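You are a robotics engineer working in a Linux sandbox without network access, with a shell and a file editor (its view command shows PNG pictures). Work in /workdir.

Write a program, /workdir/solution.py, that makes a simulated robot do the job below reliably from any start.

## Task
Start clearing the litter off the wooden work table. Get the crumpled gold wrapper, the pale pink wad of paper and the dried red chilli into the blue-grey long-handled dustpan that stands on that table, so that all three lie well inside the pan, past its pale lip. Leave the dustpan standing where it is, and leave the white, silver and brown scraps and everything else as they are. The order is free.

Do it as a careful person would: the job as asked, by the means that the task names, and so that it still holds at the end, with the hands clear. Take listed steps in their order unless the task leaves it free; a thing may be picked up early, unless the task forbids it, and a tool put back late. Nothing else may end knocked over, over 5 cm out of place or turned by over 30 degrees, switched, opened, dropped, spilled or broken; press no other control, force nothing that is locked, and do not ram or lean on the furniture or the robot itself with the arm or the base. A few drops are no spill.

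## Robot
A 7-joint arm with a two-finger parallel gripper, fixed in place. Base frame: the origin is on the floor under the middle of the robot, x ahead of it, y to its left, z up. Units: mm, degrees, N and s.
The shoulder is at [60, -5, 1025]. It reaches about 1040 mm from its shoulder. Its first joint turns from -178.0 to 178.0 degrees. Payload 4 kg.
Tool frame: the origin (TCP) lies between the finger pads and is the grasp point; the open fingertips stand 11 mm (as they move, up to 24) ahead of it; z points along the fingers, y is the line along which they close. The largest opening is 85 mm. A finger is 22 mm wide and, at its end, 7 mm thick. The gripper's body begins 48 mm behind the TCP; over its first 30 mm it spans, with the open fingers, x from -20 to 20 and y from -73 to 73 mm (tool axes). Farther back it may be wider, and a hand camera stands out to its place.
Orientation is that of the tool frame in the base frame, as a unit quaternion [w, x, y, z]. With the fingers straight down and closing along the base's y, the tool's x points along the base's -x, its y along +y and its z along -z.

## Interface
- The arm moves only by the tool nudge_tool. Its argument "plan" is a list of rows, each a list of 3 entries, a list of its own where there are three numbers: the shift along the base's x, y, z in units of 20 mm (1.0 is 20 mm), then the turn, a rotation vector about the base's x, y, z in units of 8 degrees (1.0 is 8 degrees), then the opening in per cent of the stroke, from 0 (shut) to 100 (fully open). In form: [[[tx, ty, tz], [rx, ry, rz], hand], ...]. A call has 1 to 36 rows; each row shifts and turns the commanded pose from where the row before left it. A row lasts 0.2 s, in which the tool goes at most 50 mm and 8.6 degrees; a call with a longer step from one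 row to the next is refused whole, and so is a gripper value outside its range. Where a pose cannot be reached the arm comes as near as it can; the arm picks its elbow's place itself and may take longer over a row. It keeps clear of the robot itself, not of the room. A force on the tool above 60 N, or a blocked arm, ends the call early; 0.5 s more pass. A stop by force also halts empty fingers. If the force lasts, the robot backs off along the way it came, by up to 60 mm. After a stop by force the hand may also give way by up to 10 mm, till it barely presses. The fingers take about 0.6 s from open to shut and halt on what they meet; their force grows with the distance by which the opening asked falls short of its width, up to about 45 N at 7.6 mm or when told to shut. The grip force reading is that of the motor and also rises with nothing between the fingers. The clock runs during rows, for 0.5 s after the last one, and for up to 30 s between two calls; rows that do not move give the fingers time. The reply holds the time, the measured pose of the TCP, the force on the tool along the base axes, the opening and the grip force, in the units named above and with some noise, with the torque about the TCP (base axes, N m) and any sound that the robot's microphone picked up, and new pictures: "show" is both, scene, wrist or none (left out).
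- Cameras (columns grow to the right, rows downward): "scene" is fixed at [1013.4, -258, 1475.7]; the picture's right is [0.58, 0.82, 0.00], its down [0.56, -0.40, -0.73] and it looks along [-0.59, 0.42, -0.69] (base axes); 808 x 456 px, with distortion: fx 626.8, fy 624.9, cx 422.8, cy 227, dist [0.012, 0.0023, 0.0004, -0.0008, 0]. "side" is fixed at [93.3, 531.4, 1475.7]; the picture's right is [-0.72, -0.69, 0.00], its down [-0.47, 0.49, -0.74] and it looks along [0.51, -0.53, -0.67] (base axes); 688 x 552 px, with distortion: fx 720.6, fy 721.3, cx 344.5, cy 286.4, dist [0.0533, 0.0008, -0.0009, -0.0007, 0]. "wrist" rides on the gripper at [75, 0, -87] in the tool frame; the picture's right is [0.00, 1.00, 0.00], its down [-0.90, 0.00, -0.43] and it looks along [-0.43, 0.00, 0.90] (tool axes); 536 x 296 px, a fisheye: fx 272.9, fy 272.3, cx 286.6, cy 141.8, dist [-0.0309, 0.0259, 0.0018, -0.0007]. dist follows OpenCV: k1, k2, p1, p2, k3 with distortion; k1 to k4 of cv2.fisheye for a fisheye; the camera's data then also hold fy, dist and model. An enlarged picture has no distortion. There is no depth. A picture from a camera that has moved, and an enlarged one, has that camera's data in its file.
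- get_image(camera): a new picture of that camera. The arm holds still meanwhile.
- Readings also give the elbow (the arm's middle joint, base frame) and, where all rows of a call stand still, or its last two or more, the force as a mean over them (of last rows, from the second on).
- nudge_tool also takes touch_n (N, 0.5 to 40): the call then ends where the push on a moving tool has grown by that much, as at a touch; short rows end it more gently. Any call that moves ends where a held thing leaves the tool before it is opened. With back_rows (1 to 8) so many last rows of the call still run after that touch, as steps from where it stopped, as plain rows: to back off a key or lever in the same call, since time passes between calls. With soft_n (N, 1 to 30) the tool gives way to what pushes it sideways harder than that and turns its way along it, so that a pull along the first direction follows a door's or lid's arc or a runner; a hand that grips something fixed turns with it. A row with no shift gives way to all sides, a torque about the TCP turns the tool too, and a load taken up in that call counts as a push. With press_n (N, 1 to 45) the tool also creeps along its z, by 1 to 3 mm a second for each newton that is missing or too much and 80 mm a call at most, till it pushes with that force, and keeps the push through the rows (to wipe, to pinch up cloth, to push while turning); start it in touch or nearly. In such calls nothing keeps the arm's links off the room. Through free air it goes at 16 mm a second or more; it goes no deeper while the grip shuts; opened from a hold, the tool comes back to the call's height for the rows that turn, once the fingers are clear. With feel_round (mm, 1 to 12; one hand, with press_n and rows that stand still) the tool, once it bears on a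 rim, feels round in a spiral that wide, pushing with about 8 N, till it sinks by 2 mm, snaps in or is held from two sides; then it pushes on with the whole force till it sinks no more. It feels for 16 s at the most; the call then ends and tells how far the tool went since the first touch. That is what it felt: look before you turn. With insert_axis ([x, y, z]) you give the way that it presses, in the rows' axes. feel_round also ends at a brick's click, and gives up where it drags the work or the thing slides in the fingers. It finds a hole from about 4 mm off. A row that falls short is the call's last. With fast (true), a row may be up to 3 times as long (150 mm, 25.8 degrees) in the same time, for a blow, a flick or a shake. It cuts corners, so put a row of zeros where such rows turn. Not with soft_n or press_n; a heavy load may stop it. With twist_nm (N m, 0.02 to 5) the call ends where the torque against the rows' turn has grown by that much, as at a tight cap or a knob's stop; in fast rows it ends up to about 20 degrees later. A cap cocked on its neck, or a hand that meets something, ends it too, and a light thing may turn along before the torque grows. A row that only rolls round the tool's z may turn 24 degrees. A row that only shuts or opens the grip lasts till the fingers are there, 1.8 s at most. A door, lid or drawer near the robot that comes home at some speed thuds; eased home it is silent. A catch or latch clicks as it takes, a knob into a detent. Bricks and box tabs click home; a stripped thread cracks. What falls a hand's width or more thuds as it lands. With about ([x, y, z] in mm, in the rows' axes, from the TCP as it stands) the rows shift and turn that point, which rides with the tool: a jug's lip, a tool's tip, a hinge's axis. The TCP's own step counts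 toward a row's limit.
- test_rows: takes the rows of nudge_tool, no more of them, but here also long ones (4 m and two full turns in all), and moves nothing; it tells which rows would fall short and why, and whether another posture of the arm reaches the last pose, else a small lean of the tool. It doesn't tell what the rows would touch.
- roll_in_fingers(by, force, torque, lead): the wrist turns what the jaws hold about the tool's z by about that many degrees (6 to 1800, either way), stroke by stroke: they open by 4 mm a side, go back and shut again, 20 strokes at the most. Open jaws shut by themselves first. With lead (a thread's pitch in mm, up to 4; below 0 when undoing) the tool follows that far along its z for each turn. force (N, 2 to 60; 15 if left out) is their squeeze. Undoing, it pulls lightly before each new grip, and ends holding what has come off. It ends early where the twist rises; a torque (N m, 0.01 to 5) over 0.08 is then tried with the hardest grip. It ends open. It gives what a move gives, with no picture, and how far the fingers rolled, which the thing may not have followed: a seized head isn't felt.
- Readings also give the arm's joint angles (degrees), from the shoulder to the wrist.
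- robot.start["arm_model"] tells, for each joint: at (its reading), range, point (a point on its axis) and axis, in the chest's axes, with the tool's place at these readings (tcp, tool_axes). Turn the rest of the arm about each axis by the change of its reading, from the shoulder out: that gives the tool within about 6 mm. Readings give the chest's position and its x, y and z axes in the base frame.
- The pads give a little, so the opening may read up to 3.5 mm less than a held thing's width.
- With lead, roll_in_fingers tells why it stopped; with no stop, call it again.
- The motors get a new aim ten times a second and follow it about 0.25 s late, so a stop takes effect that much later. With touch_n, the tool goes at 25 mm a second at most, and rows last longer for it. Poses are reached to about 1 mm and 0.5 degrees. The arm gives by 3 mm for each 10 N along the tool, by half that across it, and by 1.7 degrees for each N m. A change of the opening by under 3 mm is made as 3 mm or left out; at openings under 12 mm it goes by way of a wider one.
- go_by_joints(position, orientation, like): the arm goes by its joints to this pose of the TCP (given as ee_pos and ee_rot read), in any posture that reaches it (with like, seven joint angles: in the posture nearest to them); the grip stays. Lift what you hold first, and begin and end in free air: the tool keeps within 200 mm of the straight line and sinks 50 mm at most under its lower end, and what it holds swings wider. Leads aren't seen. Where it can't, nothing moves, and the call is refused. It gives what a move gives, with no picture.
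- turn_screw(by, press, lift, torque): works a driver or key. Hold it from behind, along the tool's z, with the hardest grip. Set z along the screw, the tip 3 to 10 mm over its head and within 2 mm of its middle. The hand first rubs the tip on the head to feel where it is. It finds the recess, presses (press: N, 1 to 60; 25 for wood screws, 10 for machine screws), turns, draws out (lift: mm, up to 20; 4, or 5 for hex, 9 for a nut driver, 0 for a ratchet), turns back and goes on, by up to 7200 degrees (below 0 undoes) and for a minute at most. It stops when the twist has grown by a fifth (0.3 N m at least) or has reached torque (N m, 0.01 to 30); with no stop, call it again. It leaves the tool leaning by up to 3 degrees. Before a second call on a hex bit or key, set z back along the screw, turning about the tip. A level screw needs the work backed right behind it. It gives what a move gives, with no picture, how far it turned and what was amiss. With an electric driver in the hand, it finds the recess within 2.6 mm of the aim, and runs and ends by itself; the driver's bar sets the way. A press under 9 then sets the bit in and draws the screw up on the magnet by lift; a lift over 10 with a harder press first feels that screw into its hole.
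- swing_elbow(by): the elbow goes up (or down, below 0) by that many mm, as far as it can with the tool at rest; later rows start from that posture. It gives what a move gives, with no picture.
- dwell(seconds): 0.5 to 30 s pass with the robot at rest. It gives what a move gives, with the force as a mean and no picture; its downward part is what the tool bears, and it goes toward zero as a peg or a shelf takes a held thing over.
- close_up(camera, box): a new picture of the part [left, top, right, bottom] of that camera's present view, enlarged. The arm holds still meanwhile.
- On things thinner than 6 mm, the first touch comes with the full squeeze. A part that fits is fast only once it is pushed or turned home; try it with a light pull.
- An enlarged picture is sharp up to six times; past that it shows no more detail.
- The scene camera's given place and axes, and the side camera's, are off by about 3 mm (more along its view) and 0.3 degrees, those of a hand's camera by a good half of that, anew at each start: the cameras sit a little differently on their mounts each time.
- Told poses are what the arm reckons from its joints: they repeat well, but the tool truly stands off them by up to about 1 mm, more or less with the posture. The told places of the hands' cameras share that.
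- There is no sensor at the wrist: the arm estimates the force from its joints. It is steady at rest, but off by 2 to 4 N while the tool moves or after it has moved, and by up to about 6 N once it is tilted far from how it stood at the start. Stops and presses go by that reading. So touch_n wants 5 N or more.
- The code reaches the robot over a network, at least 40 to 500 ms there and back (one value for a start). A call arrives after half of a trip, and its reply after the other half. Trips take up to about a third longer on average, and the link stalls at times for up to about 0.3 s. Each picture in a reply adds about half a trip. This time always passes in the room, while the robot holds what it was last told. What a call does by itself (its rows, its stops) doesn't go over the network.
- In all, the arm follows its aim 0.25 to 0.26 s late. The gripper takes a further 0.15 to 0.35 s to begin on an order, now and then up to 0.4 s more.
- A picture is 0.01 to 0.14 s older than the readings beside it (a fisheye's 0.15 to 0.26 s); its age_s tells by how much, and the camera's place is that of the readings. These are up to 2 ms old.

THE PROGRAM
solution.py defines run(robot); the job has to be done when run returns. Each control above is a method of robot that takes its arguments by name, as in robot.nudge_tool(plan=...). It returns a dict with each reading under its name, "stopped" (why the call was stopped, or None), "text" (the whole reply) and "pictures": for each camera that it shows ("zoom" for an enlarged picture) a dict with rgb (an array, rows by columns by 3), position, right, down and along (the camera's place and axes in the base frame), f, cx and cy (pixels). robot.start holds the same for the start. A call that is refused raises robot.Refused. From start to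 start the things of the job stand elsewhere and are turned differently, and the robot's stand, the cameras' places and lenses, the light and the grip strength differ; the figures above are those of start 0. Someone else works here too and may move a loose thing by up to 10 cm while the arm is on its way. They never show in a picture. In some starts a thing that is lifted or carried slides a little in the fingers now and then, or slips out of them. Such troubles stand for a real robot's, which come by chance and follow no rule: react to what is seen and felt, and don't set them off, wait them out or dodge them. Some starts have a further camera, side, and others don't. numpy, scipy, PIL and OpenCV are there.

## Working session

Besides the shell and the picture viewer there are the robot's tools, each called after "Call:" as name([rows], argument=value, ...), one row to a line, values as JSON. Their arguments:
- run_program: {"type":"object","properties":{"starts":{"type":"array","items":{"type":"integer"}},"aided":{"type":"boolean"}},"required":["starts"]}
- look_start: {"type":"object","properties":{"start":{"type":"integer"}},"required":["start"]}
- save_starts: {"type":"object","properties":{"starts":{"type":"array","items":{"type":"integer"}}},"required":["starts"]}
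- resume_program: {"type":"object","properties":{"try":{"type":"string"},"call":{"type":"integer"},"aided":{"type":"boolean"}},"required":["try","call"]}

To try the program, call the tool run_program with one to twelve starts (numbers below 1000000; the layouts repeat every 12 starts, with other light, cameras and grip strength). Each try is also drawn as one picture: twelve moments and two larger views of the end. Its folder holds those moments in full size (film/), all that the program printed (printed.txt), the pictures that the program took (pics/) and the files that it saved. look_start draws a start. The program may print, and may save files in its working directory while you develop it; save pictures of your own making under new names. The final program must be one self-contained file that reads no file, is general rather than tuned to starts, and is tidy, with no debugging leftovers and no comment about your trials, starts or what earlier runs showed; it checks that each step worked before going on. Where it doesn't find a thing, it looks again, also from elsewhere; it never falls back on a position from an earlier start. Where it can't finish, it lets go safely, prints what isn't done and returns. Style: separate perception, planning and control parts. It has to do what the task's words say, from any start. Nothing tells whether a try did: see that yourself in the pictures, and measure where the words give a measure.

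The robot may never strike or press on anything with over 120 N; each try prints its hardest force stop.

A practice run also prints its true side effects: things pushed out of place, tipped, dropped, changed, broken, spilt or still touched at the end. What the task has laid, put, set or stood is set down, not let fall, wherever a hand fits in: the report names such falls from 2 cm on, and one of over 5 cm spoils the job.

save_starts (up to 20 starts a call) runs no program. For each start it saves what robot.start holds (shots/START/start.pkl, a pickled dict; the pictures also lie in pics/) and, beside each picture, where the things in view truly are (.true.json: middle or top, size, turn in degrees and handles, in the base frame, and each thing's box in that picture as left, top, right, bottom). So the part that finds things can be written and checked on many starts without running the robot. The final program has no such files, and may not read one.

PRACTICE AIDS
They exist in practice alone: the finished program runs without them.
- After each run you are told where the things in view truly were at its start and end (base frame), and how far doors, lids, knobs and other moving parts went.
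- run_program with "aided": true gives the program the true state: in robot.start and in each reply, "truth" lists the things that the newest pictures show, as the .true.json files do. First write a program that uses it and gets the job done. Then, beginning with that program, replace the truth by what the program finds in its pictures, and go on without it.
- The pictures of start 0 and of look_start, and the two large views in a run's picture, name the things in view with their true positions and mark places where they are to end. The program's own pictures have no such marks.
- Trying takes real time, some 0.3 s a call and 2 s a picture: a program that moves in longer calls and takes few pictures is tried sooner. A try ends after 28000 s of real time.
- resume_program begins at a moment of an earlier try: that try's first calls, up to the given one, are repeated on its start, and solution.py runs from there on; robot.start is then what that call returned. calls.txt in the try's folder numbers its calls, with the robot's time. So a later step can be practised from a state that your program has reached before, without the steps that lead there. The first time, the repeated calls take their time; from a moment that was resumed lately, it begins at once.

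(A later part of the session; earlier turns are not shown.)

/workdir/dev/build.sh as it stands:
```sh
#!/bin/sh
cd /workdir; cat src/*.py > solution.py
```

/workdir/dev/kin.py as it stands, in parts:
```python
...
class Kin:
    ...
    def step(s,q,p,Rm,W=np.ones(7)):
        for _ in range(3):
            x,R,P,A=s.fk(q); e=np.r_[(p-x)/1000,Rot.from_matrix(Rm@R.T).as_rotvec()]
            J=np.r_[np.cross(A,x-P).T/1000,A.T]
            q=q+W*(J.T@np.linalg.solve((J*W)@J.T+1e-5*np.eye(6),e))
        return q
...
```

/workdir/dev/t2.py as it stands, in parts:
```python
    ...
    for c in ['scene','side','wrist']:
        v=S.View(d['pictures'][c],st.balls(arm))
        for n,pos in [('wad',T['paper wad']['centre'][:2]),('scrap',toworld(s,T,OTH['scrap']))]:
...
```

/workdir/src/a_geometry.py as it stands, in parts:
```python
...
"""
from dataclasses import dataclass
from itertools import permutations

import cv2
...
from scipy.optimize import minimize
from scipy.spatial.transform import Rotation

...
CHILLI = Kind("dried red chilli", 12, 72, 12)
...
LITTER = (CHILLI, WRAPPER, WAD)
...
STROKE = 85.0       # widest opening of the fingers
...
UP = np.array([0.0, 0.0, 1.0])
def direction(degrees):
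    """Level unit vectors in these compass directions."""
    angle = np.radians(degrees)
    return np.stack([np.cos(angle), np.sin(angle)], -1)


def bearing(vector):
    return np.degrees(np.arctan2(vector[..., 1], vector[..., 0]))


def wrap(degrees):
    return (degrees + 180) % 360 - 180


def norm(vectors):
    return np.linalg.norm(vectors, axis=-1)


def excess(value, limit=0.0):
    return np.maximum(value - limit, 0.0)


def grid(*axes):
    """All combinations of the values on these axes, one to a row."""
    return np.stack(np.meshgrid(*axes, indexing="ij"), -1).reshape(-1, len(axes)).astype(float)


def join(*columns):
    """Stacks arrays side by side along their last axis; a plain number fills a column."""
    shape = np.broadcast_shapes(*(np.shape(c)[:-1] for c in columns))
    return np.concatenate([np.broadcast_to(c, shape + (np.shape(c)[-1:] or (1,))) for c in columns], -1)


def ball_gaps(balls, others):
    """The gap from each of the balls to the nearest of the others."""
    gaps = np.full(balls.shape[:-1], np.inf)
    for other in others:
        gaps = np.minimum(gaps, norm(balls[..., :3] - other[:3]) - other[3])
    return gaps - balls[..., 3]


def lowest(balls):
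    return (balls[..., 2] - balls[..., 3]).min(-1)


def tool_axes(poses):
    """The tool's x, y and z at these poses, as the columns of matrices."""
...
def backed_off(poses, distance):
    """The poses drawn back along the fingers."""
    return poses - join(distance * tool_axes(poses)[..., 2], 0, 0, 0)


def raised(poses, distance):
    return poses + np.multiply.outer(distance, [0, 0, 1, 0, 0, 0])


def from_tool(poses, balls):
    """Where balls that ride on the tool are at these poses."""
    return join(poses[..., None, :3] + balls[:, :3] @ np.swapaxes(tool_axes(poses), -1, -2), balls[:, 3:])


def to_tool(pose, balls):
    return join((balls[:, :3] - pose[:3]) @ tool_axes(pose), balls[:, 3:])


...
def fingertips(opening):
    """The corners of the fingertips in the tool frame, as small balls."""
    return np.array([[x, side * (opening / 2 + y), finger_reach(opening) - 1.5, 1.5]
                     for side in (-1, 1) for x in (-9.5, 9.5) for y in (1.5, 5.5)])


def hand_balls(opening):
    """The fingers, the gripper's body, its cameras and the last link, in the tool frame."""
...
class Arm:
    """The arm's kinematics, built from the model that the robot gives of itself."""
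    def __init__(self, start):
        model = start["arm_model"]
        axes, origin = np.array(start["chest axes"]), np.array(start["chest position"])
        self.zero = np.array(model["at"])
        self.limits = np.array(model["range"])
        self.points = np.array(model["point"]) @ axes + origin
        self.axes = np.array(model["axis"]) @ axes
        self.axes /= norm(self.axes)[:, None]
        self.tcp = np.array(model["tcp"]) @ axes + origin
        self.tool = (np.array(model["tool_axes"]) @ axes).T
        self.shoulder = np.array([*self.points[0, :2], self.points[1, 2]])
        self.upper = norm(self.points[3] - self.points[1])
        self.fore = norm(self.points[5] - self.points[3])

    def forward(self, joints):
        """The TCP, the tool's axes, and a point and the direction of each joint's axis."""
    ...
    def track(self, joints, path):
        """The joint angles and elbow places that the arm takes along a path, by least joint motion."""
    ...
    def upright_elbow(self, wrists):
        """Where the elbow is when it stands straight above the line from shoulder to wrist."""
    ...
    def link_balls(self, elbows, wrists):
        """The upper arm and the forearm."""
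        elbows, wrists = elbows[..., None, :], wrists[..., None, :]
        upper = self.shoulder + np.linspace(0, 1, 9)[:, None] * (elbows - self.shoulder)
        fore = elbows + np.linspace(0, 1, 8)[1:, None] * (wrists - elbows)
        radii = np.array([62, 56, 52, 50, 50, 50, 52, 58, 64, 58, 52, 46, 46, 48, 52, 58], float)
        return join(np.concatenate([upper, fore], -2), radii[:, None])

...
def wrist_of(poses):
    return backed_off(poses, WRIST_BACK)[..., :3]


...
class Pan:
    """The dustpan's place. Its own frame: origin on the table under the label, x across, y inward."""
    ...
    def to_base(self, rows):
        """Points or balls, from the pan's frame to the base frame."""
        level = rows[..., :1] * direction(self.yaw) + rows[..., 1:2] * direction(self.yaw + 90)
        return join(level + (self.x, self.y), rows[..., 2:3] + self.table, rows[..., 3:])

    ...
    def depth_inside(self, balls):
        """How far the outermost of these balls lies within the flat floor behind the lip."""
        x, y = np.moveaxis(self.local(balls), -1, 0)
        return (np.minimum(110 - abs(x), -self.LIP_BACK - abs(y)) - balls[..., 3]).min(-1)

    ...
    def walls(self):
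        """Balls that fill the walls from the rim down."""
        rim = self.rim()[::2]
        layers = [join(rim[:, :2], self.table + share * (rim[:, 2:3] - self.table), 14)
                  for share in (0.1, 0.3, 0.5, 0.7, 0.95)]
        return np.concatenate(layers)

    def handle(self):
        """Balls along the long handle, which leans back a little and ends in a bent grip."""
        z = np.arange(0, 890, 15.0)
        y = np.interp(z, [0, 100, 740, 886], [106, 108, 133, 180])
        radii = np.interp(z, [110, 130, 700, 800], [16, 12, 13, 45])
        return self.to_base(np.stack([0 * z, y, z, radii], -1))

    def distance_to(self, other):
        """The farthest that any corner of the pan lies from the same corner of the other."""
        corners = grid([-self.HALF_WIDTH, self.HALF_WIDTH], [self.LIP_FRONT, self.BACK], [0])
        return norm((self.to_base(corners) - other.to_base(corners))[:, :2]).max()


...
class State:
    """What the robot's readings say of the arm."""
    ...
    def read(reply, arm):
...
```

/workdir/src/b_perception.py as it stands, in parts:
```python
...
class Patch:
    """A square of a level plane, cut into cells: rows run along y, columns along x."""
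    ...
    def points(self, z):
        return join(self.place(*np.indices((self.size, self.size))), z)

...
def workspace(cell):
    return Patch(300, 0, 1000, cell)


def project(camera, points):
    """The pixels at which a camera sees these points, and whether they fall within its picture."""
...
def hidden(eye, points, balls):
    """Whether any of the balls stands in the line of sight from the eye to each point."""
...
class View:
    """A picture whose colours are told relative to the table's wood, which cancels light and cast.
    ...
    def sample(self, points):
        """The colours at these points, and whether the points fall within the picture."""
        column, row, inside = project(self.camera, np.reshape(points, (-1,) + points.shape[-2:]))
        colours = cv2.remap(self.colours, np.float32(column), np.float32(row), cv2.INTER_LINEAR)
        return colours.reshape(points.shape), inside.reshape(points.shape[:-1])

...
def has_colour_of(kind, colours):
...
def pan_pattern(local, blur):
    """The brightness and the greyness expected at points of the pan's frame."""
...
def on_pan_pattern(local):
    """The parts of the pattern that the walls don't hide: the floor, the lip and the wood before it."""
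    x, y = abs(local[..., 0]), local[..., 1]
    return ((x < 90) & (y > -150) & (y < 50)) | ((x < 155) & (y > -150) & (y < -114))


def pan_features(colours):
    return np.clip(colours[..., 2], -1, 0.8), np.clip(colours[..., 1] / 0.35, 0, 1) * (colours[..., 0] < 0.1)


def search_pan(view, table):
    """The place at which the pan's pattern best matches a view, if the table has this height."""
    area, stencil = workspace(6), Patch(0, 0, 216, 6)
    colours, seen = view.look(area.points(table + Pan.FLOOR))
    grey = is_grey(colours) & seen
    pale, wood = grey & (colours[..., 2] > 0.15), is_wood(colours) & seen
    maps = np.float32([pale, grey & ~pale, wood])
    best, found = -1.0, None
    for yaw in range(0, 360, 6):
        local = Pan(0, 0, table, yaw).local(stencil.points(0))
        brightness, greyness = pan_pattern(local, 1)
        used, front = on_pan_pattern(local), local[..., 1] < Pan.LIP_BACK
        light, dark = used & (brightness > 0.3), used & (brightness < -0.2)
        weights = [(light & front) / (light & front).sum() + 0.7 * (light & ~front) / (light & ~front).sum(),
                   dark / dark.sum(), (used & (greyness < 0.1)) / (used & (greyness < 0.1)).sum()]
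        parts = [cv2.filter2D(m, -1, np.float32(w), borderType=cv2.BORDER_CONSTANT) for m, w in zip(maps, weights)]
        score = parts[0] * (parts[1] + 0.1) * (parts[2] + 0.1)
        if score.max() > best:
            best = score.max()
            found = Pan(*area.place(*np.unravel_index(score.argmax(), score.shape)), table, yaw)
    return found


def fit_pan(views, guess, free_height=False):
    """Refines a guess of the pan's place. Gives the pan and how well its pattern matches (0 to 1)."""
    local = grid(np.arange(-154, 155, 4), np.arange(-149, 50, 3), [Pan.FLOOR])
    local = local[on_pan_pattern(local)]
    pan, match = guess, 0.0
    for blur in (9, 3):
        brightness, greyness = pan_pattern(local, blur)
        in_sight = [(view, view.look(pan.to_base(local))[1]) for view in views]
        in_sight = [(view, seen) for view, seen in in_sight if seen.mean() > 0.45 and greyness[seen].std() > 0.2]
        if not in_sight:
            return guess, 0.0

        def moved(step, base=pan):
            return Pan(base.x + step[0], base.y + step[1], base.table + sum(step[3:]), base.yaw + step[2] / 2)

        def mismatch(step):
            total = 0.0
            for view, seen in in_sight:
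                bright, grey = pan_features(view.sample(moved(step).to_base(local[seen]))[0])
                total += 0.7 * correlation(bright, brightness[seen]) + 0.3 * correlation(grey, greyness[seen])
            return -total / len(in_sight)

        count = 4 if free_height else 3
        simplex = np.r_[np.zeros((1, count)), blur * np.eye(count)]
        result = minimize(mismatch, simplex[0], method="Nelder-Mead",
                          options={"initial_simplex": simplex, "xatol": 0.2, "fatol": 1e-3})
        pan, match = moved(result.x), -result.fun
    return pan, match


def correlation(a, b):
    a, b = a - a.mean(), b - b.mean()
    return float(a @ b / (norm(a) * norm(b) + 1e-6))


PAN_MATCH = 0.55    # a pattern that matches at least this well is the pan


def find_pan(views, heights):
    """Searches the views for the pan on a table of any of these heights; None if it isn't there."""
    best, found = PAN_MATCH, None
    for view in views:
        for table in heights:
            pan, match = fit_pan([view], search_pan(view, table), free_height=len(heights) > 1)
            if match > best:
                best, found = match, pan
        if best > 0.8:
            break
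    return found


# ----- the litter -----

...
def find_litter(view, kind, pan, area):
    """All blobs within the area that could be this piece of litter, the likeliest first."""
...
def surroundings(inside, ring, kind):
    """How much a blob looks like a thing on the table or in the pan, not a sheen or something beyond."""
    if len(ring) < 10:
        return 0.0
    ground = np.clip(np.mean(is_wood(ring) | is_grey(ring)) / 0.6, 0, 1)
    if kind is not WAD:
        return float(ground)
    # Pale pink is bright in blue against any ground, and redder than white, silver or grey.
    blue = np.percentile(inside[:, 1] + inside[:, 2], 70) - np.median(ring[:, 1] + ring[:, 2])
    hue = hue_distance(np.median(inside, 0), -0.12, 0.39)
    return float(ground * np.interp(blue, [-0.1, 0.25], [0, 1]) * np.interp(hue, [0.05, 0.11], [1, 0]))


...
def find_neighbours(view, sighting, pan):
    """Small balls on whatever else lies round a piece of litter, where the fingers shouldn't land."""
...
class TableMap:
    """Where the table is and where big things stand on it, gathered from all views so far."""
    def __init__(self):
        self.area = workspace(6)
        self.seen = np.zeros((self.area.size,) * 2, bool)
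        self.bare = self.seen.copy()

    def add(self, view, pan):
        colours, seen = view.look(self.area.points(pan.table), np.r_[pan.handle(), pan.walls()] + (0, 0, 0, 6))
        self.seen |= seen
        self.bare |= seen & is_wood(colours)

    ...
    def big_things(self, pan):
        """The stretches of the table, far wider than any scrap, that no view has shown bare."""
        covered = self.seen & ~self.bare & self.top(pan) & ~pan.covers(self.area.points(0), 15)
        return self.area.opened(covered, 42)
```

View /workdir/dev/w.png

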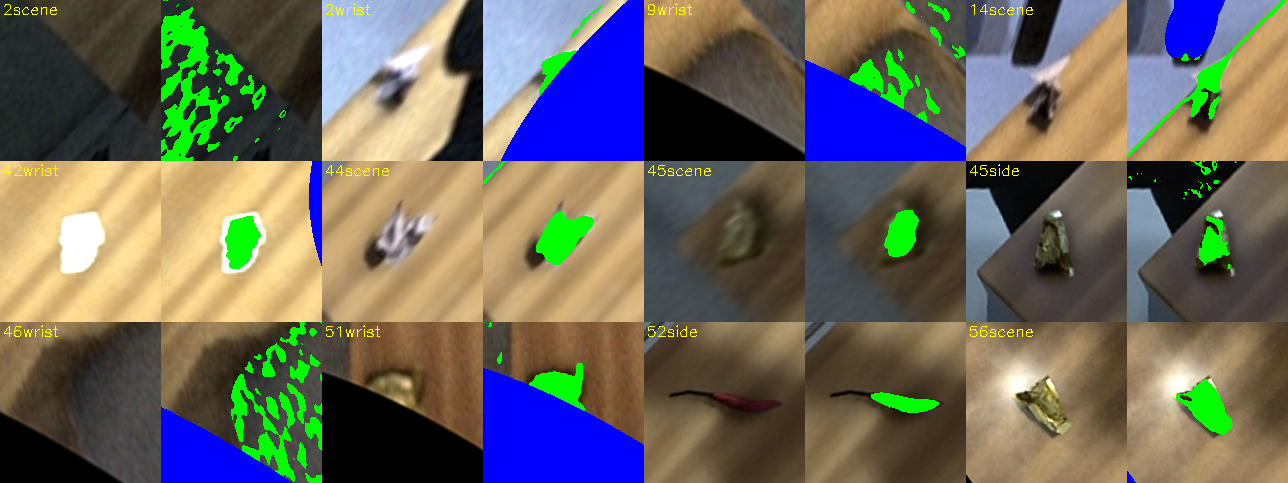

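```bash
cd /workdir; python3 - <<'E'
s=open('src/b_perception.py').read()
s=s.replace("""    area, stencil = workspace(6), Patch(0, 0, 216, 6)""","""    area, stencil = workspace(8), Patch(0, 0, 216, 8)""").replace("range(0, 360, 6)","range(0, 360, 9)")
s=s.replace("""if seen.mean() > 0.45 and greyness[seen].std() > 0.2]""","""if seen.mean() > 0.7]""")
s=s.replace("""PAN_MATCH = 0.55    # a pattern that matches at least this well is the pan
""","""PAN_MATCH = 0.8     # a pattern that matches at least this well is the pan
TABLE_HEIGHTS = (750, 850, 650)     # first guesses that span the heights of work tables
""")
i=s.index("def find_pan"); j=s.index("# ----- the litter")
s=s[:i]+'''def find_pan(views, table=None):
    """Searches the views for the pan, and for the table's height unless that is given."""
    for height in TABLE_HEIGHTS if table is None else [table]:
        for view in views:
            pan, match = fit_pan(view, search_pan(view, height), free_height=table is None)
            if match > PAN_MATCH and abs(pan.table - height) < 100:
                return pan
    return None


'''+s[j:]
i=s.index("def fit_pan"); j=s.index("def correlation")
s=s[:i]+'''def fit_pan(view, guess, free_height=False):
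    """Refines a guess of the pan's place. Gives the pan and how well its pattern matches (0 to 1)."""
    local = grid(np.arange(-154, 155, 4), np.arange(-149, 50, 3), [Pan.FLOOR])
    local = local[on_pan_pattern(local)]

    def moved(pan, step):
        return Pan(pan.x + step[0], pan.y + step[1], pan.table + sum(step[3:]), pan.yaw + step[2] / 2)

    def mismatch(step, pan, points, brightness, greyness):
        bright, grey = pan_features(view.sample(moved(pan, step).to_base(points))[0])
        return -0.7 * correlation(bright, brightness) - 0.3 * correlation(grey, greyness)

    pan, match = guess, 0.0
    for blur in (9, 3):
        colours, seen = view.look(pan.to_base(local))
        if seen.mean() < 0.7:
            return guess, 0.0
        seen &= ~np.any([has_colour_of(kind, colours) for kind in LITTER], 0)
        simplex = np.eye(5, 4, -1) * blur if free_height else np.eye(4, 3, -1) * blur
        result = minimize(mismatch, simplex[0], (pan, local[seen], *pan_pattern(local[seen], blur)), "Nelder-Mead",
                          options={"initial_simplex": simplex, "xatol": 0.2, "fatol": 1e-3})
        pan, match = moved(pan, result.x), -result.fun
    return pan, match


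'''+s[j:]
s=s.replace("""    return float(ground * np.interp(blue, [-0.1, 0.25], [0, 1]) * np.interp(hue, [0.05, 0.11], [1, 0]))""","""    creases = np.subtract(*np.percentile(inside[:, 2], [85, 30]))
    return float(ground * np.interp(blue, [-0.1, 0.25], [0, 1]) * np.interp(hue, [0.05, 0.11], [1, 0])
                 * np.interp(creases, [0.06, 0.15], [0, 1]))""").replace("# Pale pink is bright in blue against any ground, and redder than white, silver or grey.","# The wad is bright in blue against any ground, redder than white or silver, and not smooth.")
s=s.replace("self.area = workspace(6)","self.area = workspace(5)")
open('src/b_perception.py','w').write(s)
s=open('src/a_geometry.py').read()
s=s.replace("from itertools import permutations\n","").replace("from dataclasses import dataclass\n","from dataclasses import dataclass, replace\nfrom itertools import permutations\n").replace("from scipy.spatial.transform","from scipy.spatial import cKDTree\nfrom scipy.spatial.transform")
open('src/a_geometry.py','w').write(s)
E
cat > src/c_planning.py <<'E'
# ======================================================================================
# Planning
# ======================================================================================

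HOVER = 75          # the hand looks at a piece from this far back along the fingers
APPROACH = 45       # the last straight stretch into the pan
RELEASE = 18        # the fingers open by this much to let go
CARRY_HEIGHT = 42   # just clears the scraps on the table
BIG_HEIGHT = 330    # big things on the table are taken to be this tall
LEANS = np.array([lean for lean in grid(np.arange(-30, 31, 5), np.arange(-30, 31, 5)) if norm(lean) < 33])


def ramp(value, free, scale, limit=np.inf):
    """A cost that is 0 up to free, 1 at free + scale, and infinite past the limit."""
    return np.where(value > limit, np.inf, (excess(value, free) / scale) ** 2)


class World:
    """What the arm has to keep clear of: the pan's walls and handle, and big things on the table."""

    def __init__(self, arm, pan, table_map):
        self.arm, self.pan, self.area = arm, pan, table_map.area
        self.handle = pan.handle()
        self.within_table = self.area.distance(~table_map.top(pan))
        self.big = [(pan.table + BIG_HEIGHT, self.area.distance(table_map.big_things(pan)) - 20)]
        rim = pan.rim()
        self.walls = []
        for top in pan.table + np.arange(25, 130, 12):
            mask = np.zeros(self.within_table.shape, np.uint8)
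            for ball in rim[rim[:, 2] + rim[:, 3] > top - 12]:
                row, column = self.area.index(ball)
                cv2.circle(mask, (int(column), int(row)), int(round(ball[3] / self.area.cell)), 1, -1)
            self.walls.append((top, self.area.distance(mask > 0)))

    def lift(self, balls, margin, layers):
        """How far each set of balls must rise to clear these layers of obstacles by the margin."""
        index, reach = self.area.index(balls), balls[..., 3] + margin
        needed = np.zeros(balls.shape[:-2])
        for top, distance in layers:
            overlap = reach ** 2 - excess(distance[index]) ** 2
            rise = np.where(overlap > 0, top + np.sqrt(excess(overlap)) - balls[..., 2], 0)
            needed = np.maximum(needed, rise.max(-1))
        return needed

    def handle_gap(self, balls):
        x, y, radius = (np.interp(balls[..., 2], self.handle[:, 2], self.handle[:, i]) for i in (0, 1, 3))
        return (np.hypot(balls[..., 0] - x, balls[..., 1] - y) - radius - balls[..., 3]).min(-1)

    def arm_cost(self, poses, headroom=0):
        """How awkward the poses are for the arm's links, which may have to rise by the headroom."""
        wrists = wrist_of(poses)
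        elbows = self.arm.upright_elbow(wrists)
        span = norm(wrists - self.arm.shoulder)
        stretch = np.maximum(span, norm(wrists + UP * headroom - self.arm.shoulder))
        outward = np.sum((elbows - self.arm.shoulder)[..., :2] * direction(self.arm.facing(poses)), -1)
        gap = self.handle_gap(self.arm.link_balls(elbows, wrists))
        return (ramp(stretch, 690, 18, 724) + ramp(-span, -300, 25, -258) + ramp(-outward, -90, 30, -35)
                + ramp(-gap, -55, 14, -20))

    def hand_cost(self, poses, body):
        """How awkward the poses are for the last joint, and how near the hand comes to things."""
        balls = from_tool(poses, body)
        near_walls = sum(weight * (self.lift(balls, margin, self.walls) > 0)
                         for margin, weight in ((24, 0.7), (16, 2), (10, 6), (5, 1000)))
        return (ramp(abs(poses[..., 3] - self.arm.facing(poses)), 100, 30, 152)
                + ramp(-self.handle_gap(balls), -40, 12, -12) + np.where(near_walls < 1000, near_walls, np.inf)
                + 25 * (self.lift(balls, 10, self.big) > 0))


def turn_cost(poses, state):
    return abs(poses[..., 3] - state.pose[3]) / 200


def best_first(poses, costs, count):
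    """The cheapest feasible poses, skipping any that is much like a cheaper one."""
    chosen = []
    for i in np.argsort(costs)[:400]:
        if np.isfinite(costs[i]) and len(chosen) < count and all(
                norm((poses[i] - poses[j]) * (1, 1, 1, 0.7, 3, 3)) > 25 for j in chosen):
            chosen.append(i)
    return chosen


# ----- grasps -----

@dataclass(frozen=True)
class Grasp:
    pose: np.ndarray
    opening: float      # of the fingers on the way down
    width: float        # of the piece between them
    cost: float


def closing_fingertips(opening, width):
    """All the places that the fingertips pass while they shut on a piece of about this width."""
    return np.concatenate([fingertips(w) for w in np.linspace(max(width - 10, 0), opening, 3)])


def plan_grasps(world, state, sighting, neighbours):
    """Ways to take a piece across its narrow side with the fingertips at the table, the best first."""
    kind, ground = sighting.kind, world.pan.ground(sighting.centre)
    facing = bearing(sighting.centre - world.arm.shoulder)
    others = cKDTree(neighbours[:, :2]) if len(neighbours) else None
    options = []
    for turn in np.arange(-180, 180, 10):
        askew = abs(wrap(2 * turn)) / 2
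        if kind is CHILLI and askew > 30:
            continue
        heading = facing + wrap(sighting.axis + turn - facing)
        along, across = ((sighting.cells - sighting.centre[:2]) @ direction([heading, heading + 90]).T).T
        between = abs(along) < 16
        low, high = np.percentile(across[between] if between.any() else across, [0.5, 99.5])
        width = high - low
        opening = min(width + 24, STROKE)
        middle = sighting.centre + join(direction(heading + 90) * (low + high) / 2, 0)
        poses = join(middle, heading, LEANS)
        tips = closing_fingertips(opening, width)
        poses = backed_off(poses, ((ground - lowest(from_tool(poses, tips))) / np.cos(np.radians(norm(LEANS))))[:, None])
        upper_tip = from_tool(poses, fingertips(width)).reshape(-1, 2, 4, 4)[..., 2].min(-1).max(-1) - ground
        costs = (world.arm_cost(poses, HOVER) + world.hand_cost(poses, hand_balls(opening)) + turn_cost(poses, state)
                 + ramp(norm(LEANS), 0, 10) + ramp(upper_tip, 2, kind.height / 5) + width / 10 + ramp(width, 55, 8)
                 + ramp(askew, 0, 8 if kind is CHILLI else 90))
        if others is not None:
            gaps = others.query(from_tool(poses, tips)[..., :2])[0].min(-1)
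            costs = costs + ramp(-gaps, -14, 5)
        options += [Grasp(pose, opening, width, cost) for pose, cost in zip(poses, costs)]
    chosen = best_first(np.array([g.pose for g in options]), np.array([g.cost for g in options]), 4)
    return [options[i] for i in chosen]


# ----- places in the pan -----

def plan_drops(world, state, load, width, lying, to_come):
    """Poses that set the load down deep in the pan, beside what lies there, with room for what is to come."""
    pan = world.pan
    spots = pan.to_base(grid(np.arange(-72, 73, 12), np.arange(-48, 49, 12), [pan.FLOOR + 20]))
    leaning = join(spots[:, None], 0, LEANS[None])
    arm_costs = world.arm_cost(leaning, 70) + ramp(norm(LEANS), 0, 14)
    easiest = np.argsort(arm_costs, 1)[:, :5]
    rows = np.arange(len(spots))[:, None]
    poses, costs = leaning[rows, easiest].reshape(-1, 6), arm_costs[rows, easiest].ravel()
    poses, costs = poses[np.isfinite(costs)], costs[np.isfinite(costs)]
    turns = np.arange(-150, 151, 15)
    facing = bearing(np.array([pan.x, pan.y]) - world.arm.shoulder[:2])
    poses = (poses[:, None] + np.multiply.outer(facing + turns, [0, 0, 0, 1, 0, 0])).reshape(-1, 6)
    costs = np.repeat(costs, len(turns))

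    floor = pan.table + pan.FLOOR
    poses = raised(poses, floor - lowest(from_tool(poses, np.r_[load, fingertips(width)])))
    piece = from_tool(poses, load)
    fall = (piece[..., 2] - piece[..., 3]).mean(-1) - floor
    costs = costs + ramp(-pan.depth_inside(piece), -32, 10, -10) + ramp(fall, 2, 5) + turn_cost(poses, state)
    opened = hand_balls(min(width + RELEASE, STROKE))
    if len(lying):
        low_parts = np.r_[load, opened[opened[:, 2] > -15]]
        costs += np.minimum(ramp(-ball_gaps(from_tool(poses, low_parts), lying).min(-1), -14, 5), 30)
    keep = np.argsort(costs)[:2500]
    poses, costs, piece = poses[keep], costs[keep], piece[keep]
    body = np.r_[load, opened]
    costs += np.maximum(world.hand_cost(poses, body), world.hand_cost(backed_off(poses, APPROACH), body))

    keep = np.argsort(costs)[:400]
    poses, costs, piece = poses[keep], costs[keep], piece[keep]
    spot_costs = np.minimum(arm_costs.min(1), 30) + ramp(-pan.depth_inside(join(spots[:, None], 28)), -32, 10)
    costs += [room_cost(spots, spot_costs, np.r_[lying, balls], to_come) for balls in piece]
    return poses[best_first(poses, costs, 6)]


def room_cost(spots, spot_costs, lying, count):
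    """The cost of the best spots that are left for so many more pieces."""
    if count == 0:
        return 0.0
    costs = spot_costs + ramp(-ball_gaps(join(spots, 28), lying), -14, 6)
    if count == 1:
        return costs.min()
    return (costs[:, None] + costs + ramp(-norm(spots[:, None] - spots), -70, 6)).min()


# ----- places to look from -----

def plan_looks(world, state, mount, points):
    """Poses from which the hand's camera sees these points, from high and steeply, the best first."""
    steps = np.arange(-300, 301, 60)
    offsets = grid(steps, steps, [170, 240], np.arange(-135, 136, 30))
    places = offsets + (*points.mean(0)[:2], world.pan.table, 0)
    places[:, 3] += bearing(places - join(world.arm.shoulder, 0))
    leans = np.r_[[[0, 0]], 18 * direction(np.arange(0, 360, 60))]
    poses = join(places[:, None], leans[None]).reshape(-1, 6)
    eyes = from_tool(poses, join(mount["position"][None], 0))[:, 0, :3]
    rays = points.mean(0) - eyes
    costs = (world.arm_cost(poses) + ramp(np.degrees(np.arccos(-rays[:, 2] / norm(rays))), 10, 15, 55)
             + ramp(norm(poses[:, 4:]), 0, 25) + 2 * turn_cost(poses, state)
             + norm(poses[:, :3] - state.pose[:3]) / 300)
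    poses, costs, eyes = (values[np.isfinite(costs)] for values in (poses, costs, eyes))
    body = hand_balls(STROKE)
    balls = np.concatenate([from_tool(poses, body), world.arm.link_balls(
        world.arm.upright_elbow(wrist_of(poses)), wrist_of(poses))], 1)
    in_tool = (points - poses[:, None, :3]) @ tool_axes(poses)
    seen = project(mount, in_tool)[2] & ~hidden(mount["position"], in_tool, body + (0, 0, 0, 3))
    costs += world.hand_cost(poses, body) + ramp(-world.handle_gap(balls), -90, 20) + 40 * (1 - seen.mean(1))
    keep = np.argsort(costs)[:60]
    screens = np.r_[world.pan.walls(), world.handle]
    costs = costs[keep] + [20 * hidden(eye, points, screens).mean() for eye in eyes[keep]]
    return poses[keep][best_first(poses[keep], costs, 5)]


# ----- routes -----

def spread(corners, count):
    """So many evenly spaced points along a line of corners, and its length."""
    stations = np.r_[0, np.cumsum(norm(np.diff(corners, axis=0)) + 1e-6)]
    wanted = np.linspace(0, stations[-1], count)
    return np.stack([np.interp(wanted, stations, column) for column in corners.T], -1), stations[-1]


def sweep(start, goal, vias, pace, count):
    """Poses along a level line through the via points; a pace under 1 turns the hand early."""
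    places, length = spread(np.array([start[:2], *vias, goal[:2]]), count)
    share = np.linspace(0, 1, count)[:, None]
    turned = np.clip(share / pace if pace < 1 else 1 - (1 - share) * pace, 0, 1)
    return join(places, start[2] + share * (goal[2] - start[2]), start[3:] + turned * (goal[3:] - start[3:])), length


def clear_of_obstacles(world, paths, lengths, body, height):
    """The paths, raised no more than is needed to pass over the scraps, the walls and big things."""
    balls = from_tool(paths, body)
    over_table = excess(world.pan.table + height - lowest(balls))
    lifts = np.maximum(over_table, world.lift(balls, 14, world.walls + world.big))
    stations = np.linspace(0, 1, paths.shape[1]) * np.asarray(lengths)[:, None]
    apart = excess(abs(stations[:, :, None] - stations[:, None, :]), 12)
    heights = ((paths[..., 2] + lifts)[:, None, :] - apart).max(-1)
    return raised(paths, np.where(lifts.max(1, keepdims=True) > 0, heights - paths[..., 2], 0))


def is_safe(world, state, path, body):
    """Follows the path with the arm's model: no joint comes to its end and no link near the handle."""
    arm = world.arm
    joints, elbows = arm.track(state.joints, path)
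    room = np.minimum(joints - arm.limits[:, 0], arm.limits[:, 1] - joints)
    gaps = world.handle_gap(np.concatenate([from_tool(path, body), arm.link_balls(elbows, wrist_of(path))], 1))
    missed = norm(arm.forward(joints[-1])[0] - path[-1, :3])
    return bool(np.all(room >= np.minimum(room[0] - 1, 3)) and gaps.min() >= min(gaps[0] - 2, 14) and missed < 3)


def densified(corners, step=12):
    """The path with poses at most a step apart, a degree counting as 3 mm."""
    legs = [np.linspace(a, b, int(norm((b - a) * (1, 1, 1, 3, 3, 3)) / step) + 2)[1:]
            for a, b in zip(corners, corners[1:])]
    return np.concatenate([corners[:1], *legs])


def plan_route(world, state, goal, opening, load=(), onward=None):
    """A path to the goal that goes round the handle and over the rest; a load stays low over the table.

    With onward, the straight move from the goal on to that pose must be possible too.
    """
    body = np.array([*hand_balls(max(opening, state.opening)), *hand_balls(min(opening, state.opening))[:4], *load])
    height = CARRY_HEIGHT if len(load) else CARRY_HEIGHT + 15
    ring = np.concatenate([world.handle[0, :2] + radius * direction(world.pan.yaw + np.arange(0, 360, 30))
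                           for radius in (200, 310)])
    out = norm(ring - world.arm.shoulder[:2])
    ring = ring[(out > 300) & (out < 800) & (world.within_table[world.area.index(ring)] > 30)]
    tiers = ([()], [(), *zip(ring)], list(permutations(ring, 2)))
    for tier, good_enough in zip(tiers, (1.0, 25.0, np.inf)):
        ways = [(vias, pace) for vias in tier for pace in (1, 0.5, 2)]
        if not ways:
            continue
        paths, lengths = (np.array(v) for v in zip(*(sweep(state.pose, goal, *way, 28) for way in ways)))
        lifted = clear_of_obstacles(world, paths, lengths, body, height)
        balls = from_tool(lifted, body)
        awkward = np.minimum(world.arm_cost(lifted) + ramp(-world.handle_gap(balls), -50, 12), 60)
        too_high = excess(lifted[..., 2] - paths[..., 2], height + 10).mean(1) * lengths
        costs = (excess(awkward.max(1) - awkward[:, [0, -1]].max(1)) + too_high / (2500 if len(load) else 15000)
                 + (lengths - norm(goal[:2] - state.pose[:2])) / 150 + [0.1 * (pace != 1) for _, pace in ways])
        for i in np.argsort(costs)[:6]:
            if costs[i] < good_enough:
                path, length = sweep(state.pose, goal, *ways[i], 90)
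                path = clear_of_obstacles(world, path[None], [length], body, height)[0]
                path = np.array([state.pose, *path, goal])
                if is_safe(world, state, densified(path if onward is None else np.r_[path, [onward]]), body):
                    return path
    return None


E
cat > src/d_control.py <<'E'
# ======================================================================================
# Control
# ======================================================================================

TOUCH = 7           # N; the push that counts as a touch
EMPTY = 4           # shut fingers that are closer than this hold nothing
WELL_INSIDE = 8     # a piece counts as in the pan when all of it lies this far within the floor
ATTEMPTS = 7        # for each piece


class Setback(Exception):
    """A step didn't work; the job looks again and makes a new attempt."""


class Driver:
    """Moves the arm and takes the pictures."""

    def __init__(self, robot):
        self.robot = robot
        self.arm = Arm(robot.start)
        self.state = State.read(robot.start, self.arm)
        self.opening = self.state.opening
        self.fixed_cameras = [name for name in robot.start["pictures"] if name != "wrist"]
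        wrist, axes = robot.start["pictures"]["wrist"], tool_axes(self.state.pose)
        self.mount = dict(wrist, position=(wrist["position"] - self.state.pose[:3]) @ axes,
                          **{name: wrist[name] @ axes for name in ("right", "down", "along")})

    def view(self, camera, reply=None):
        reply = reply or self.robot.get_image(camera=camera)
        return View(reply["pictures"][camera], self.state.balls(self.arm))

    def send(self, poses, **options):
        """Goes through these poses, a row to each. Tells why the arm stopped early, if it did."""
        for first in range(0, len(poses), 36):
            chunk = np.array([self.state.pose, *poses[first:first + 36]])
            turns = Rotation.from_matrix(tool_axes(chunk))
            turns = (turns[1:] * turns[:-1].inv()).as_rotvec(degrees=True)
            hand = float(np.clip(100 * self.opening / STROKE, 0, 100))
            rows = [[(shift / 20).tolist(), (turn / 8).tolist(), hand]
                    for shift, turn in zip(np.diff(chunk[:, :3], axis=0), turns)]
            reply = self.robot.nudge_tool(plan=rows, **options)
            self.state = State.read(reply, self.arm)
            if reply["stopped"]:
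                return reply["stopped"]
        return None

    def follow(self, path, step=30, opening=None):
        """Follows a path with a gentle start and stop, at up to so many mm to a row."""
        self.opening = self.opening if opening is None else opening
        path = np.array([self.state.pose, *path])
        change = np.diff(path, axis=0)
        rows = np.maximum(norm(change[:, :3]) / step, (abs(change[:, 3]) + norm(change[:, 4:])) / 7.0)
        stations = np.r_[0, np.cumsum(rows + 1e-9)]
        count = int(np.ceil(stations[-1])) + 2
        speeds = np.minimum(1, (np.minimum(np.arange(count), np.arange(count)[::-1]) + 1) / 3)
        wanted = np.cumsum(speeds) / speeds.sum() * stations[-1]
        poses = np.stack([np.interp(wanted, stations, column) for column in path.T], -1)
        stopped = self.send([*poses, poses[-1]])
        if stopped or norm(self.state.pose[:3] - path[-1, :3]) > 8:
            raise Setback(f"the arm didn't get there: {stopped or 'it fell short'}")

    def feel_for(self, pose, beyond):
        """Goes on along the fingers to the pose and beyond, slowly at the end. Tells whether it touched."""
        distance = norm(pose[:3] - self.state.pose[:3])
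        backs = np.r_[np.arange(distance - 5, 9, -5), np.arange(min(8, distance), -beyond, -1.6)]
        return self.send([backed_off(pose, back) for back in backs], touch_n=TOUCH) is not None

    def grip(self, opening):
        self.opening = opening
        self.send([self.state.pose] * 2)

    def back_off(self, distance):
        self.follow([backed_off(self.state.pose, distance)], step=18)

    @property
    def holding(self):
        return self.opening == 0 and self.state.opening > EMPTY

    def unfold(self):
        """Turns the shoulder the right way round, where the arm stands with it bent over backwards."""
        for rise, inward in ((20, 0), (60, 60), (0, 100)):
            if self.state.joints[1] > 0 and abs(self.state.joints[2]) < 100:
                return
            facing = float(self.arm.facing(self.state.pose))
            twist = float(np.clip(self.state.joints[6], -60, 60))
            pose = np.r_[self.state.pose[:3] + join(-inward * direction(facing), rise), facing + twist, 0, 0]
            x, y, z, w = Rotation.from_matrix(tool_axes(pose)).as_quat()
            try:
                reply = self.robot.go_by_joints(position=pose[:3].tolist(), orientation=[w, x, y, z],
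                                                like=[facing, 20, 0, 90, 0, 70, twist])
            except self.robot.Refused:
                continue
            self.state = State.read(reply, self.arm)


class Job:
    """Finds each piece, takes it, sets it down in the pan, and checks the pan at the end."""

    def __init__(self, robot):
        self.driver = Driver(robot)
        self.arm = self.driver.arm
        self.views = {name: self.driver.view(name, robot.start) for name in robot.start["pictures"]}
        self.table_map = TableMap()
        self.pan = None
        self.pan_as_seen = {}   # where each fixed camera last saw the pan
        self.in_pan = {}        # the balls of each piece that lies well inside it
        self.doubted = []       # kinds and places at which a close look showed nothing
        self.attempts = dict.fromkeys(LITTER, 0)
        self.table_doubt = 7    # a touch farther than this above the table is a touch on something else

    @property
    def world(self):
        return World(self.arm, self.pan, self.table_map)

    def run(self):
        """Does the job and gives what isn't done."""
        self.find_pan()
        self.driver.unfold()
        self.inspect_pan()
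        while True:
            for kind in iter(self.next_piece, None):
                self.attempts[kind] += 1
                try:
                    self.pick_and_place(kind)
                except Setback as setback:
                    print(f"{kind.name}: {setback}")
                    self.let_go()
            self.inspect_pan()
            if self.next_piece() is None:
                return [kind for kind in LITTER if kind not in self.in_pan]
            for kind in LITTER:
                self.attempts[kind] += kind not in self.in_pan and 0

    def next_piece(self):
        left = [kind for kind in LITTER if kind not in self.in_pan and self.attempts[kind] < ATTEMPTS]
        return min(left, key=self.attempts.get, default=None)

    # ----- looking -----

    def look(self, camera):
        view = self.views[camera] = self.driver.view(camera)
        if self.pan:
            self.table_map.add(view, self.pan)
        return view

    def find_pan(self):
        """Finds the pan and the table's height, looking from other places if need be."""
        start = self.driver.state.pose
        facing = self.arm.facing(start)
        for swing, twist in ((None, None), (0, 90), (-35, 0), (35, -90), (70, 0), (-70, 0)):
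            if swing is not None:
                self.driver.unfold()
                place = self.arm.shoulder[:2] + 360 * direction(facing + swing)
                self.driver.follow([np.r_[place, start[2] + 40, facing + swing + twist, 0, 0]])
                for camera in self.views:
                    self.look(camera)
            self.pan = find_pan([self.views[name] for name in (*self.driver.fixed_cameras, "wrist")])
            if self.pan:
                for view in self.views.values():
                    self.table_map.add(view, self.pan)
                return
        raise Setback("the dustpan wasn't found")

    def look_over(self, points):
        """Takes a picture of these points with the hand's camera."""
        world = self.world
        self.travel(world, plan_looks(world, self.driver.state, self.driver.mount, points), STROKE)
        return self.look("wrist")

    def inspect_pan(self):
        """Measures the pan's place from close by, and sees which pieces lie well inside it."""
        floor = np.r_[grid(np.arange(-90, 91, 30), np.arange(-75, 76, 30), [10]), grid([-150, 0, 150], [-145, -110], [0])]
        view = self.look_over(self.pan.to_base(floor))
        pan, match = fit_pan(view, self.pan, free_height=not any(self.attempts.values()))
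        if match > PAN_MATCH:
            self.pan = pan
        print("DBG pan", pan, match)
        self.in_pan = {}
        for kind in LITTER:
            for sighting in find_litter(view, kind, self.pan, Patch(self.pan.x, self.pan.y, 170, 1.5))[:1]:
                print("DBG inpan", kind.name, self.pan.local(sighting.centre), sighting.quality, self.pan.depth_inside(sighting.balls))
                if sighting.quality > 0.4 and self.pan.depth_inside(sighting.balls) > WELL_INSIDE:
                    self.in_pan[kind] = sighting.balls

    def track_pan(self):
        """Checks with a fixed camera that the pan still stands where it did. Tells whether it has moved."""
        for camera in self.driver.fixed_cameras:
            view = self.look(camera)
            pan, match = fit_pan(view, self.pan)
            if 0 < match < PAN_MATCH:
                pan = find_pan([view], self.pan.table)
            elif match == 0:
                pan = None
            if pan is None:
                continue
            before = self.pan_as_seen.get(camera)
            moved = pan.distance_to(before) > 12 if before else pan.distance_to(self.pan) > 35
            print("DBG track", camera, pan, match, moved)
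            if moved:
                self.in_pan = {kind: pan.to_base(join(self.pan.local(balls), balls[:, 2:] - (self.pan.table, 0)))
                               for kind, balls in self.in_pan.items()}
                self.pan, self.pan_as_seen = pan, {}
            self.pan_as_seen.setdefault(camera, pan)
            return moved
        return False

    def candidates(self, kind, views):
        """Sightings on the table and within reach, as pairs of merit and sighting, the best first."""
        area = self.table_map.area
        off_table = area.distance(self.table_map.top(self.pan))
        found = [sighting for view in views for sighting in find_litter(view, kind, self.pan, workspace(2.5))
                 if off_table[area.index(sighting.centre)] < 40 and norm(sighting.centre - self.arm.shoulder) < 960]

        def merit(sighting):
            support = sum(other.quality for other in found if norm(other.centre - sighting.centre) < 30)
            doubts = sum(k is kind and norm(place - sighting.centre) < 30 for k, place in self.doubted)
            return (0.7 * sighting.quality + 0.3 * support) * 0.5 ** doubts

        return sorted(((merit(sighting), sighting) for sighting in found), key=lambda pair: -pair[0])

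    def locate(self, kind):
        """Finds a piece with the fixed cameras, else by going over the table with the hand's camera."""
        self.track_pan()
        found = self.candidates(kind, [self.views[name] for name in self.driver.fixed_cameras[:1]])
        if found and found[0][0] > 0.7:
            return found[0][1]
        found = self.candidates(kind, [self.look(name) for name in self.views])
        for place in self.search_places():
            if found and found[0][0] > 0.45:
                break
            try:
                self.look_over(place + grid([-110, 0, 110], [-110, 0, 110], [0]))
            except Setback:
                continue
            views = [self.views["wrist"], *(self.look(name) for name in self.driver.fixed_cameras)]
            found = sorted(found + self.candidates(kind, views), key=lambda pair: -pair[0])
        if not found:
            self.attempts[kind] += 2
            raise Setback("it is nowhere to be seen")
        return found[0][1]

    def search_places(self):
        """Places that cover the table within reach, in an order that starts near the hand."""
        places = join(grid(np.arange(-200, 1000, 200), np.arange(-900, 901, 200)), self.pan.table)
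        area = self.table_map.area
        places = places[(area.distance(self.table_map.top(self.pan))[area.index(places)] < 60)
                        & (norm(places - self.arm.shoulder) < 900)]
        return places[np.argsort(norm(places - self.driver.state.pose[:3]))]

    # ----- moving -----

    def travel(self, world, goals, opening, load=(), back=0):
        """Goes to the first of these poses that has a safe route, stopping so far back. Gives its index."""
        for i, goal in enumerate(goals):
            path = plan_route(world, self.driver.state, backed_off(goal, back), opening, load, goal)
            if path is not None:
                print("DBG travel", i, np.round(goal), "maxz", path[:, 2].max().round())
                if len(load):
                    self.driver.follow(path, step=20)
                else:
                    self.driver.follow(path, opening=opening)
                return i
        raise Setback("there is no safe way there")

    def pick_and_place(self, kind):
        sighting, grasp = self.line_up(self.locate(kind))
        if grasp is None:
            self.in_pan[kind] = sighting.balls
            return
        load = self.pick(sighting, grasp)
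        self.in_pan[kind] = self.place(kind, load)

    def line_up(self, sighting):
        """Hovers over a piece until two looks agree on where it lies. No grasp if it is in the pan already."""
        kind, neighbours, settled = sighting.kind, np.zeros((0, 4)), False
        for look in range(6):
            world = self.world
            grasps = plan_grasps(world, self.driver.state, sighting, neighbours)
            grasp = grasps[self.travel(world, [g.pose for g in grasps],
                                       grasps[0].opening if look and grasps else STROKE, back=HOVER)]
            view = self.look("wrist")
            found = find_litter(view, kind, self.pan, Patch(*sighting.centre[:2], 180, 1.2))
            if not found:
                self.doubted.append((kind, sighting.centre))
                raise Setback("it isn't where it was seen")
            shift = norm(found[0].centre - sighting.centre)
            turn = abs(wrap(2 * (found[0].axis - sighting.axis))) / 2
            sighting, neighbours = found[0], find_neighbours(view, found[0], self.pan)
            print("DBG look", kind.name, sighting.centre.round(1), round(sighting.axis), round(sighting.quality, 2), "shift", round(shift, 1), round(turn), "w", round(grasp.width), "cost", round(grasp.cost, 1), len(neighbours))
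            if self.pan.depth_inside(sighting.balls) > WELL_INSIDE:
                return sighting, None
            if look and shift < 4 and (turn < 10 or kind is not CHILLI):
                return sighting, grasp
        raise Setback("the looks at it don't agree")

    def pick(self, sighting, grasp):
        """Feels for the table beside the piece, shuts the fingers just above it, and gives the load."""
        driver = self.driver
        if abs(driver.opening - grasp.opening) > 3:
            driver.grip(grasp.opening)
        ground = self.pan.ground(sighting.centre)
        touched = driver.feel_for(grasp.pose, 22)
        felt = lowest(from_tool(driver.state.pose, fingertips(driver.state.opening)))
        print("DBG felt", felt, touched, driver.state.pose.round(1))
        if not touched or felt > ground + self.table_doubt:
            self.table_doubt += 2
            raise Setback("the fingers didn't come down on the table beside it")
        tips = from_tool(driver.state.pose, closing_fingertips(driver.state.opening, grasp.width))
        driver.back_off(felt - lowest(tips) + 0.5 + sighting.kind.height / 12)
        driver.grip(0)
        print("DBG grip", driver.state.opening, driver.state.pose.round(1))
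        if not driver.holding:
            raise Setback("the fingers shut on nothing")
        self.pan = replace(self.pan, table=self.pan.table + felt - ground)
        self.table_doubt = 5
        return to_tool(driver.state.pose, sighting.balls + (0, 0, felt - ground, 0))

    def place(self, kind, load):
        """Carries the load into the pan, lowers it till it touches and lets go. Gives where it lies."""
        driver = self.driver
        driver.follow([raised(driver.state.pose, CARRY_HEIGHT)], step=12)
        self.look("wrist")
        self.track_pan()
        for _ in range(3):
            if not driver.holding:
                raise Setback("it slipped out of the fingers")
            world, width = self.world, driver.state.opening
            lying = np.reshape([ball for balls in self.in_pan.values() for ball in balls], (-1, 4))
            drops = plan_drops(world, driver.state, load, width, lying, len(LITTER) - len(self.in_pan) - 1)
            drop = drops[self.travel(world, drops, width, load, back=APPROACH)]
            self.look("wrist")
            if self.track_pan() or not driver.holding:
                continue
            driver.feel_for(drop, 10)
            print("DBG drop", self.pan.local(drop).round(), (driver.state.pose - drop).round(1), driver.state.opening, driver.state.joints)
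            if driver.holding and driver.state.pose[2] < drop[2] + 20:
                balls = from_tool(driver.state.pose, load)
                self.release()
                return balls
            driver.back_off(norm(backed_off(drop, APPROACH)[:3] - driver.state.pose[:3]))
        raise Setback("it couldn't be set down in the pan")

    def release(self):
        """Opens the fingers a little without pressing them on the ground, and draws them back."""
        driver = self.driver
        opening = min(driver.state.opening + RELEASE, STROKE)
        shut, opened = (lowest(from_tool(driver.state.pose, fingertips(w))) for w in (driver.state.opening, opening))
        driver.back_off(excess(shut - opened) + 1)
        driver.grip(opening)
        driver.back_off(APPROACH)

    def let_go(self):
        """Sets down whatever the hand holds, right where it is, and lifts the hand off the table."""
        driver = self.driver
        try:
            height = lowest(from_tool(driver.state.pose, fingertips(driver.state.opening))) - self.pan.table
            if driver.holding:
                driver.feel_for(backed_off(driver.state.pose, -height), 10)
                self.release()
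            elif height < CARRY_HEIGHT:
                driver.grip(max(driver.opening, 30))
                driver.back_off(CARRY_HEIGHT + 15 - height)
        except Setback as setback:
            print(f"while letting go: {setback}")


def run(robot):
    job = Job(robot)
    try:
        missing = job.run()
    except (Setback, robot.Refused) as trouble:
        print(f"Stopped: {trouble}")
        if job.pan:
            job.let_go()
        missing = [kind for kind in LITTER if kind not in job.in_pan]
    if missing:
        print("Not in the dustpan: " + ", ".join(kind.name for kind in missing))
    else:
        print("All three pieces lie well inside the dustpan.")
E
dev/build.sh; python3 -c "import solution"
```

```text
(no output)
```

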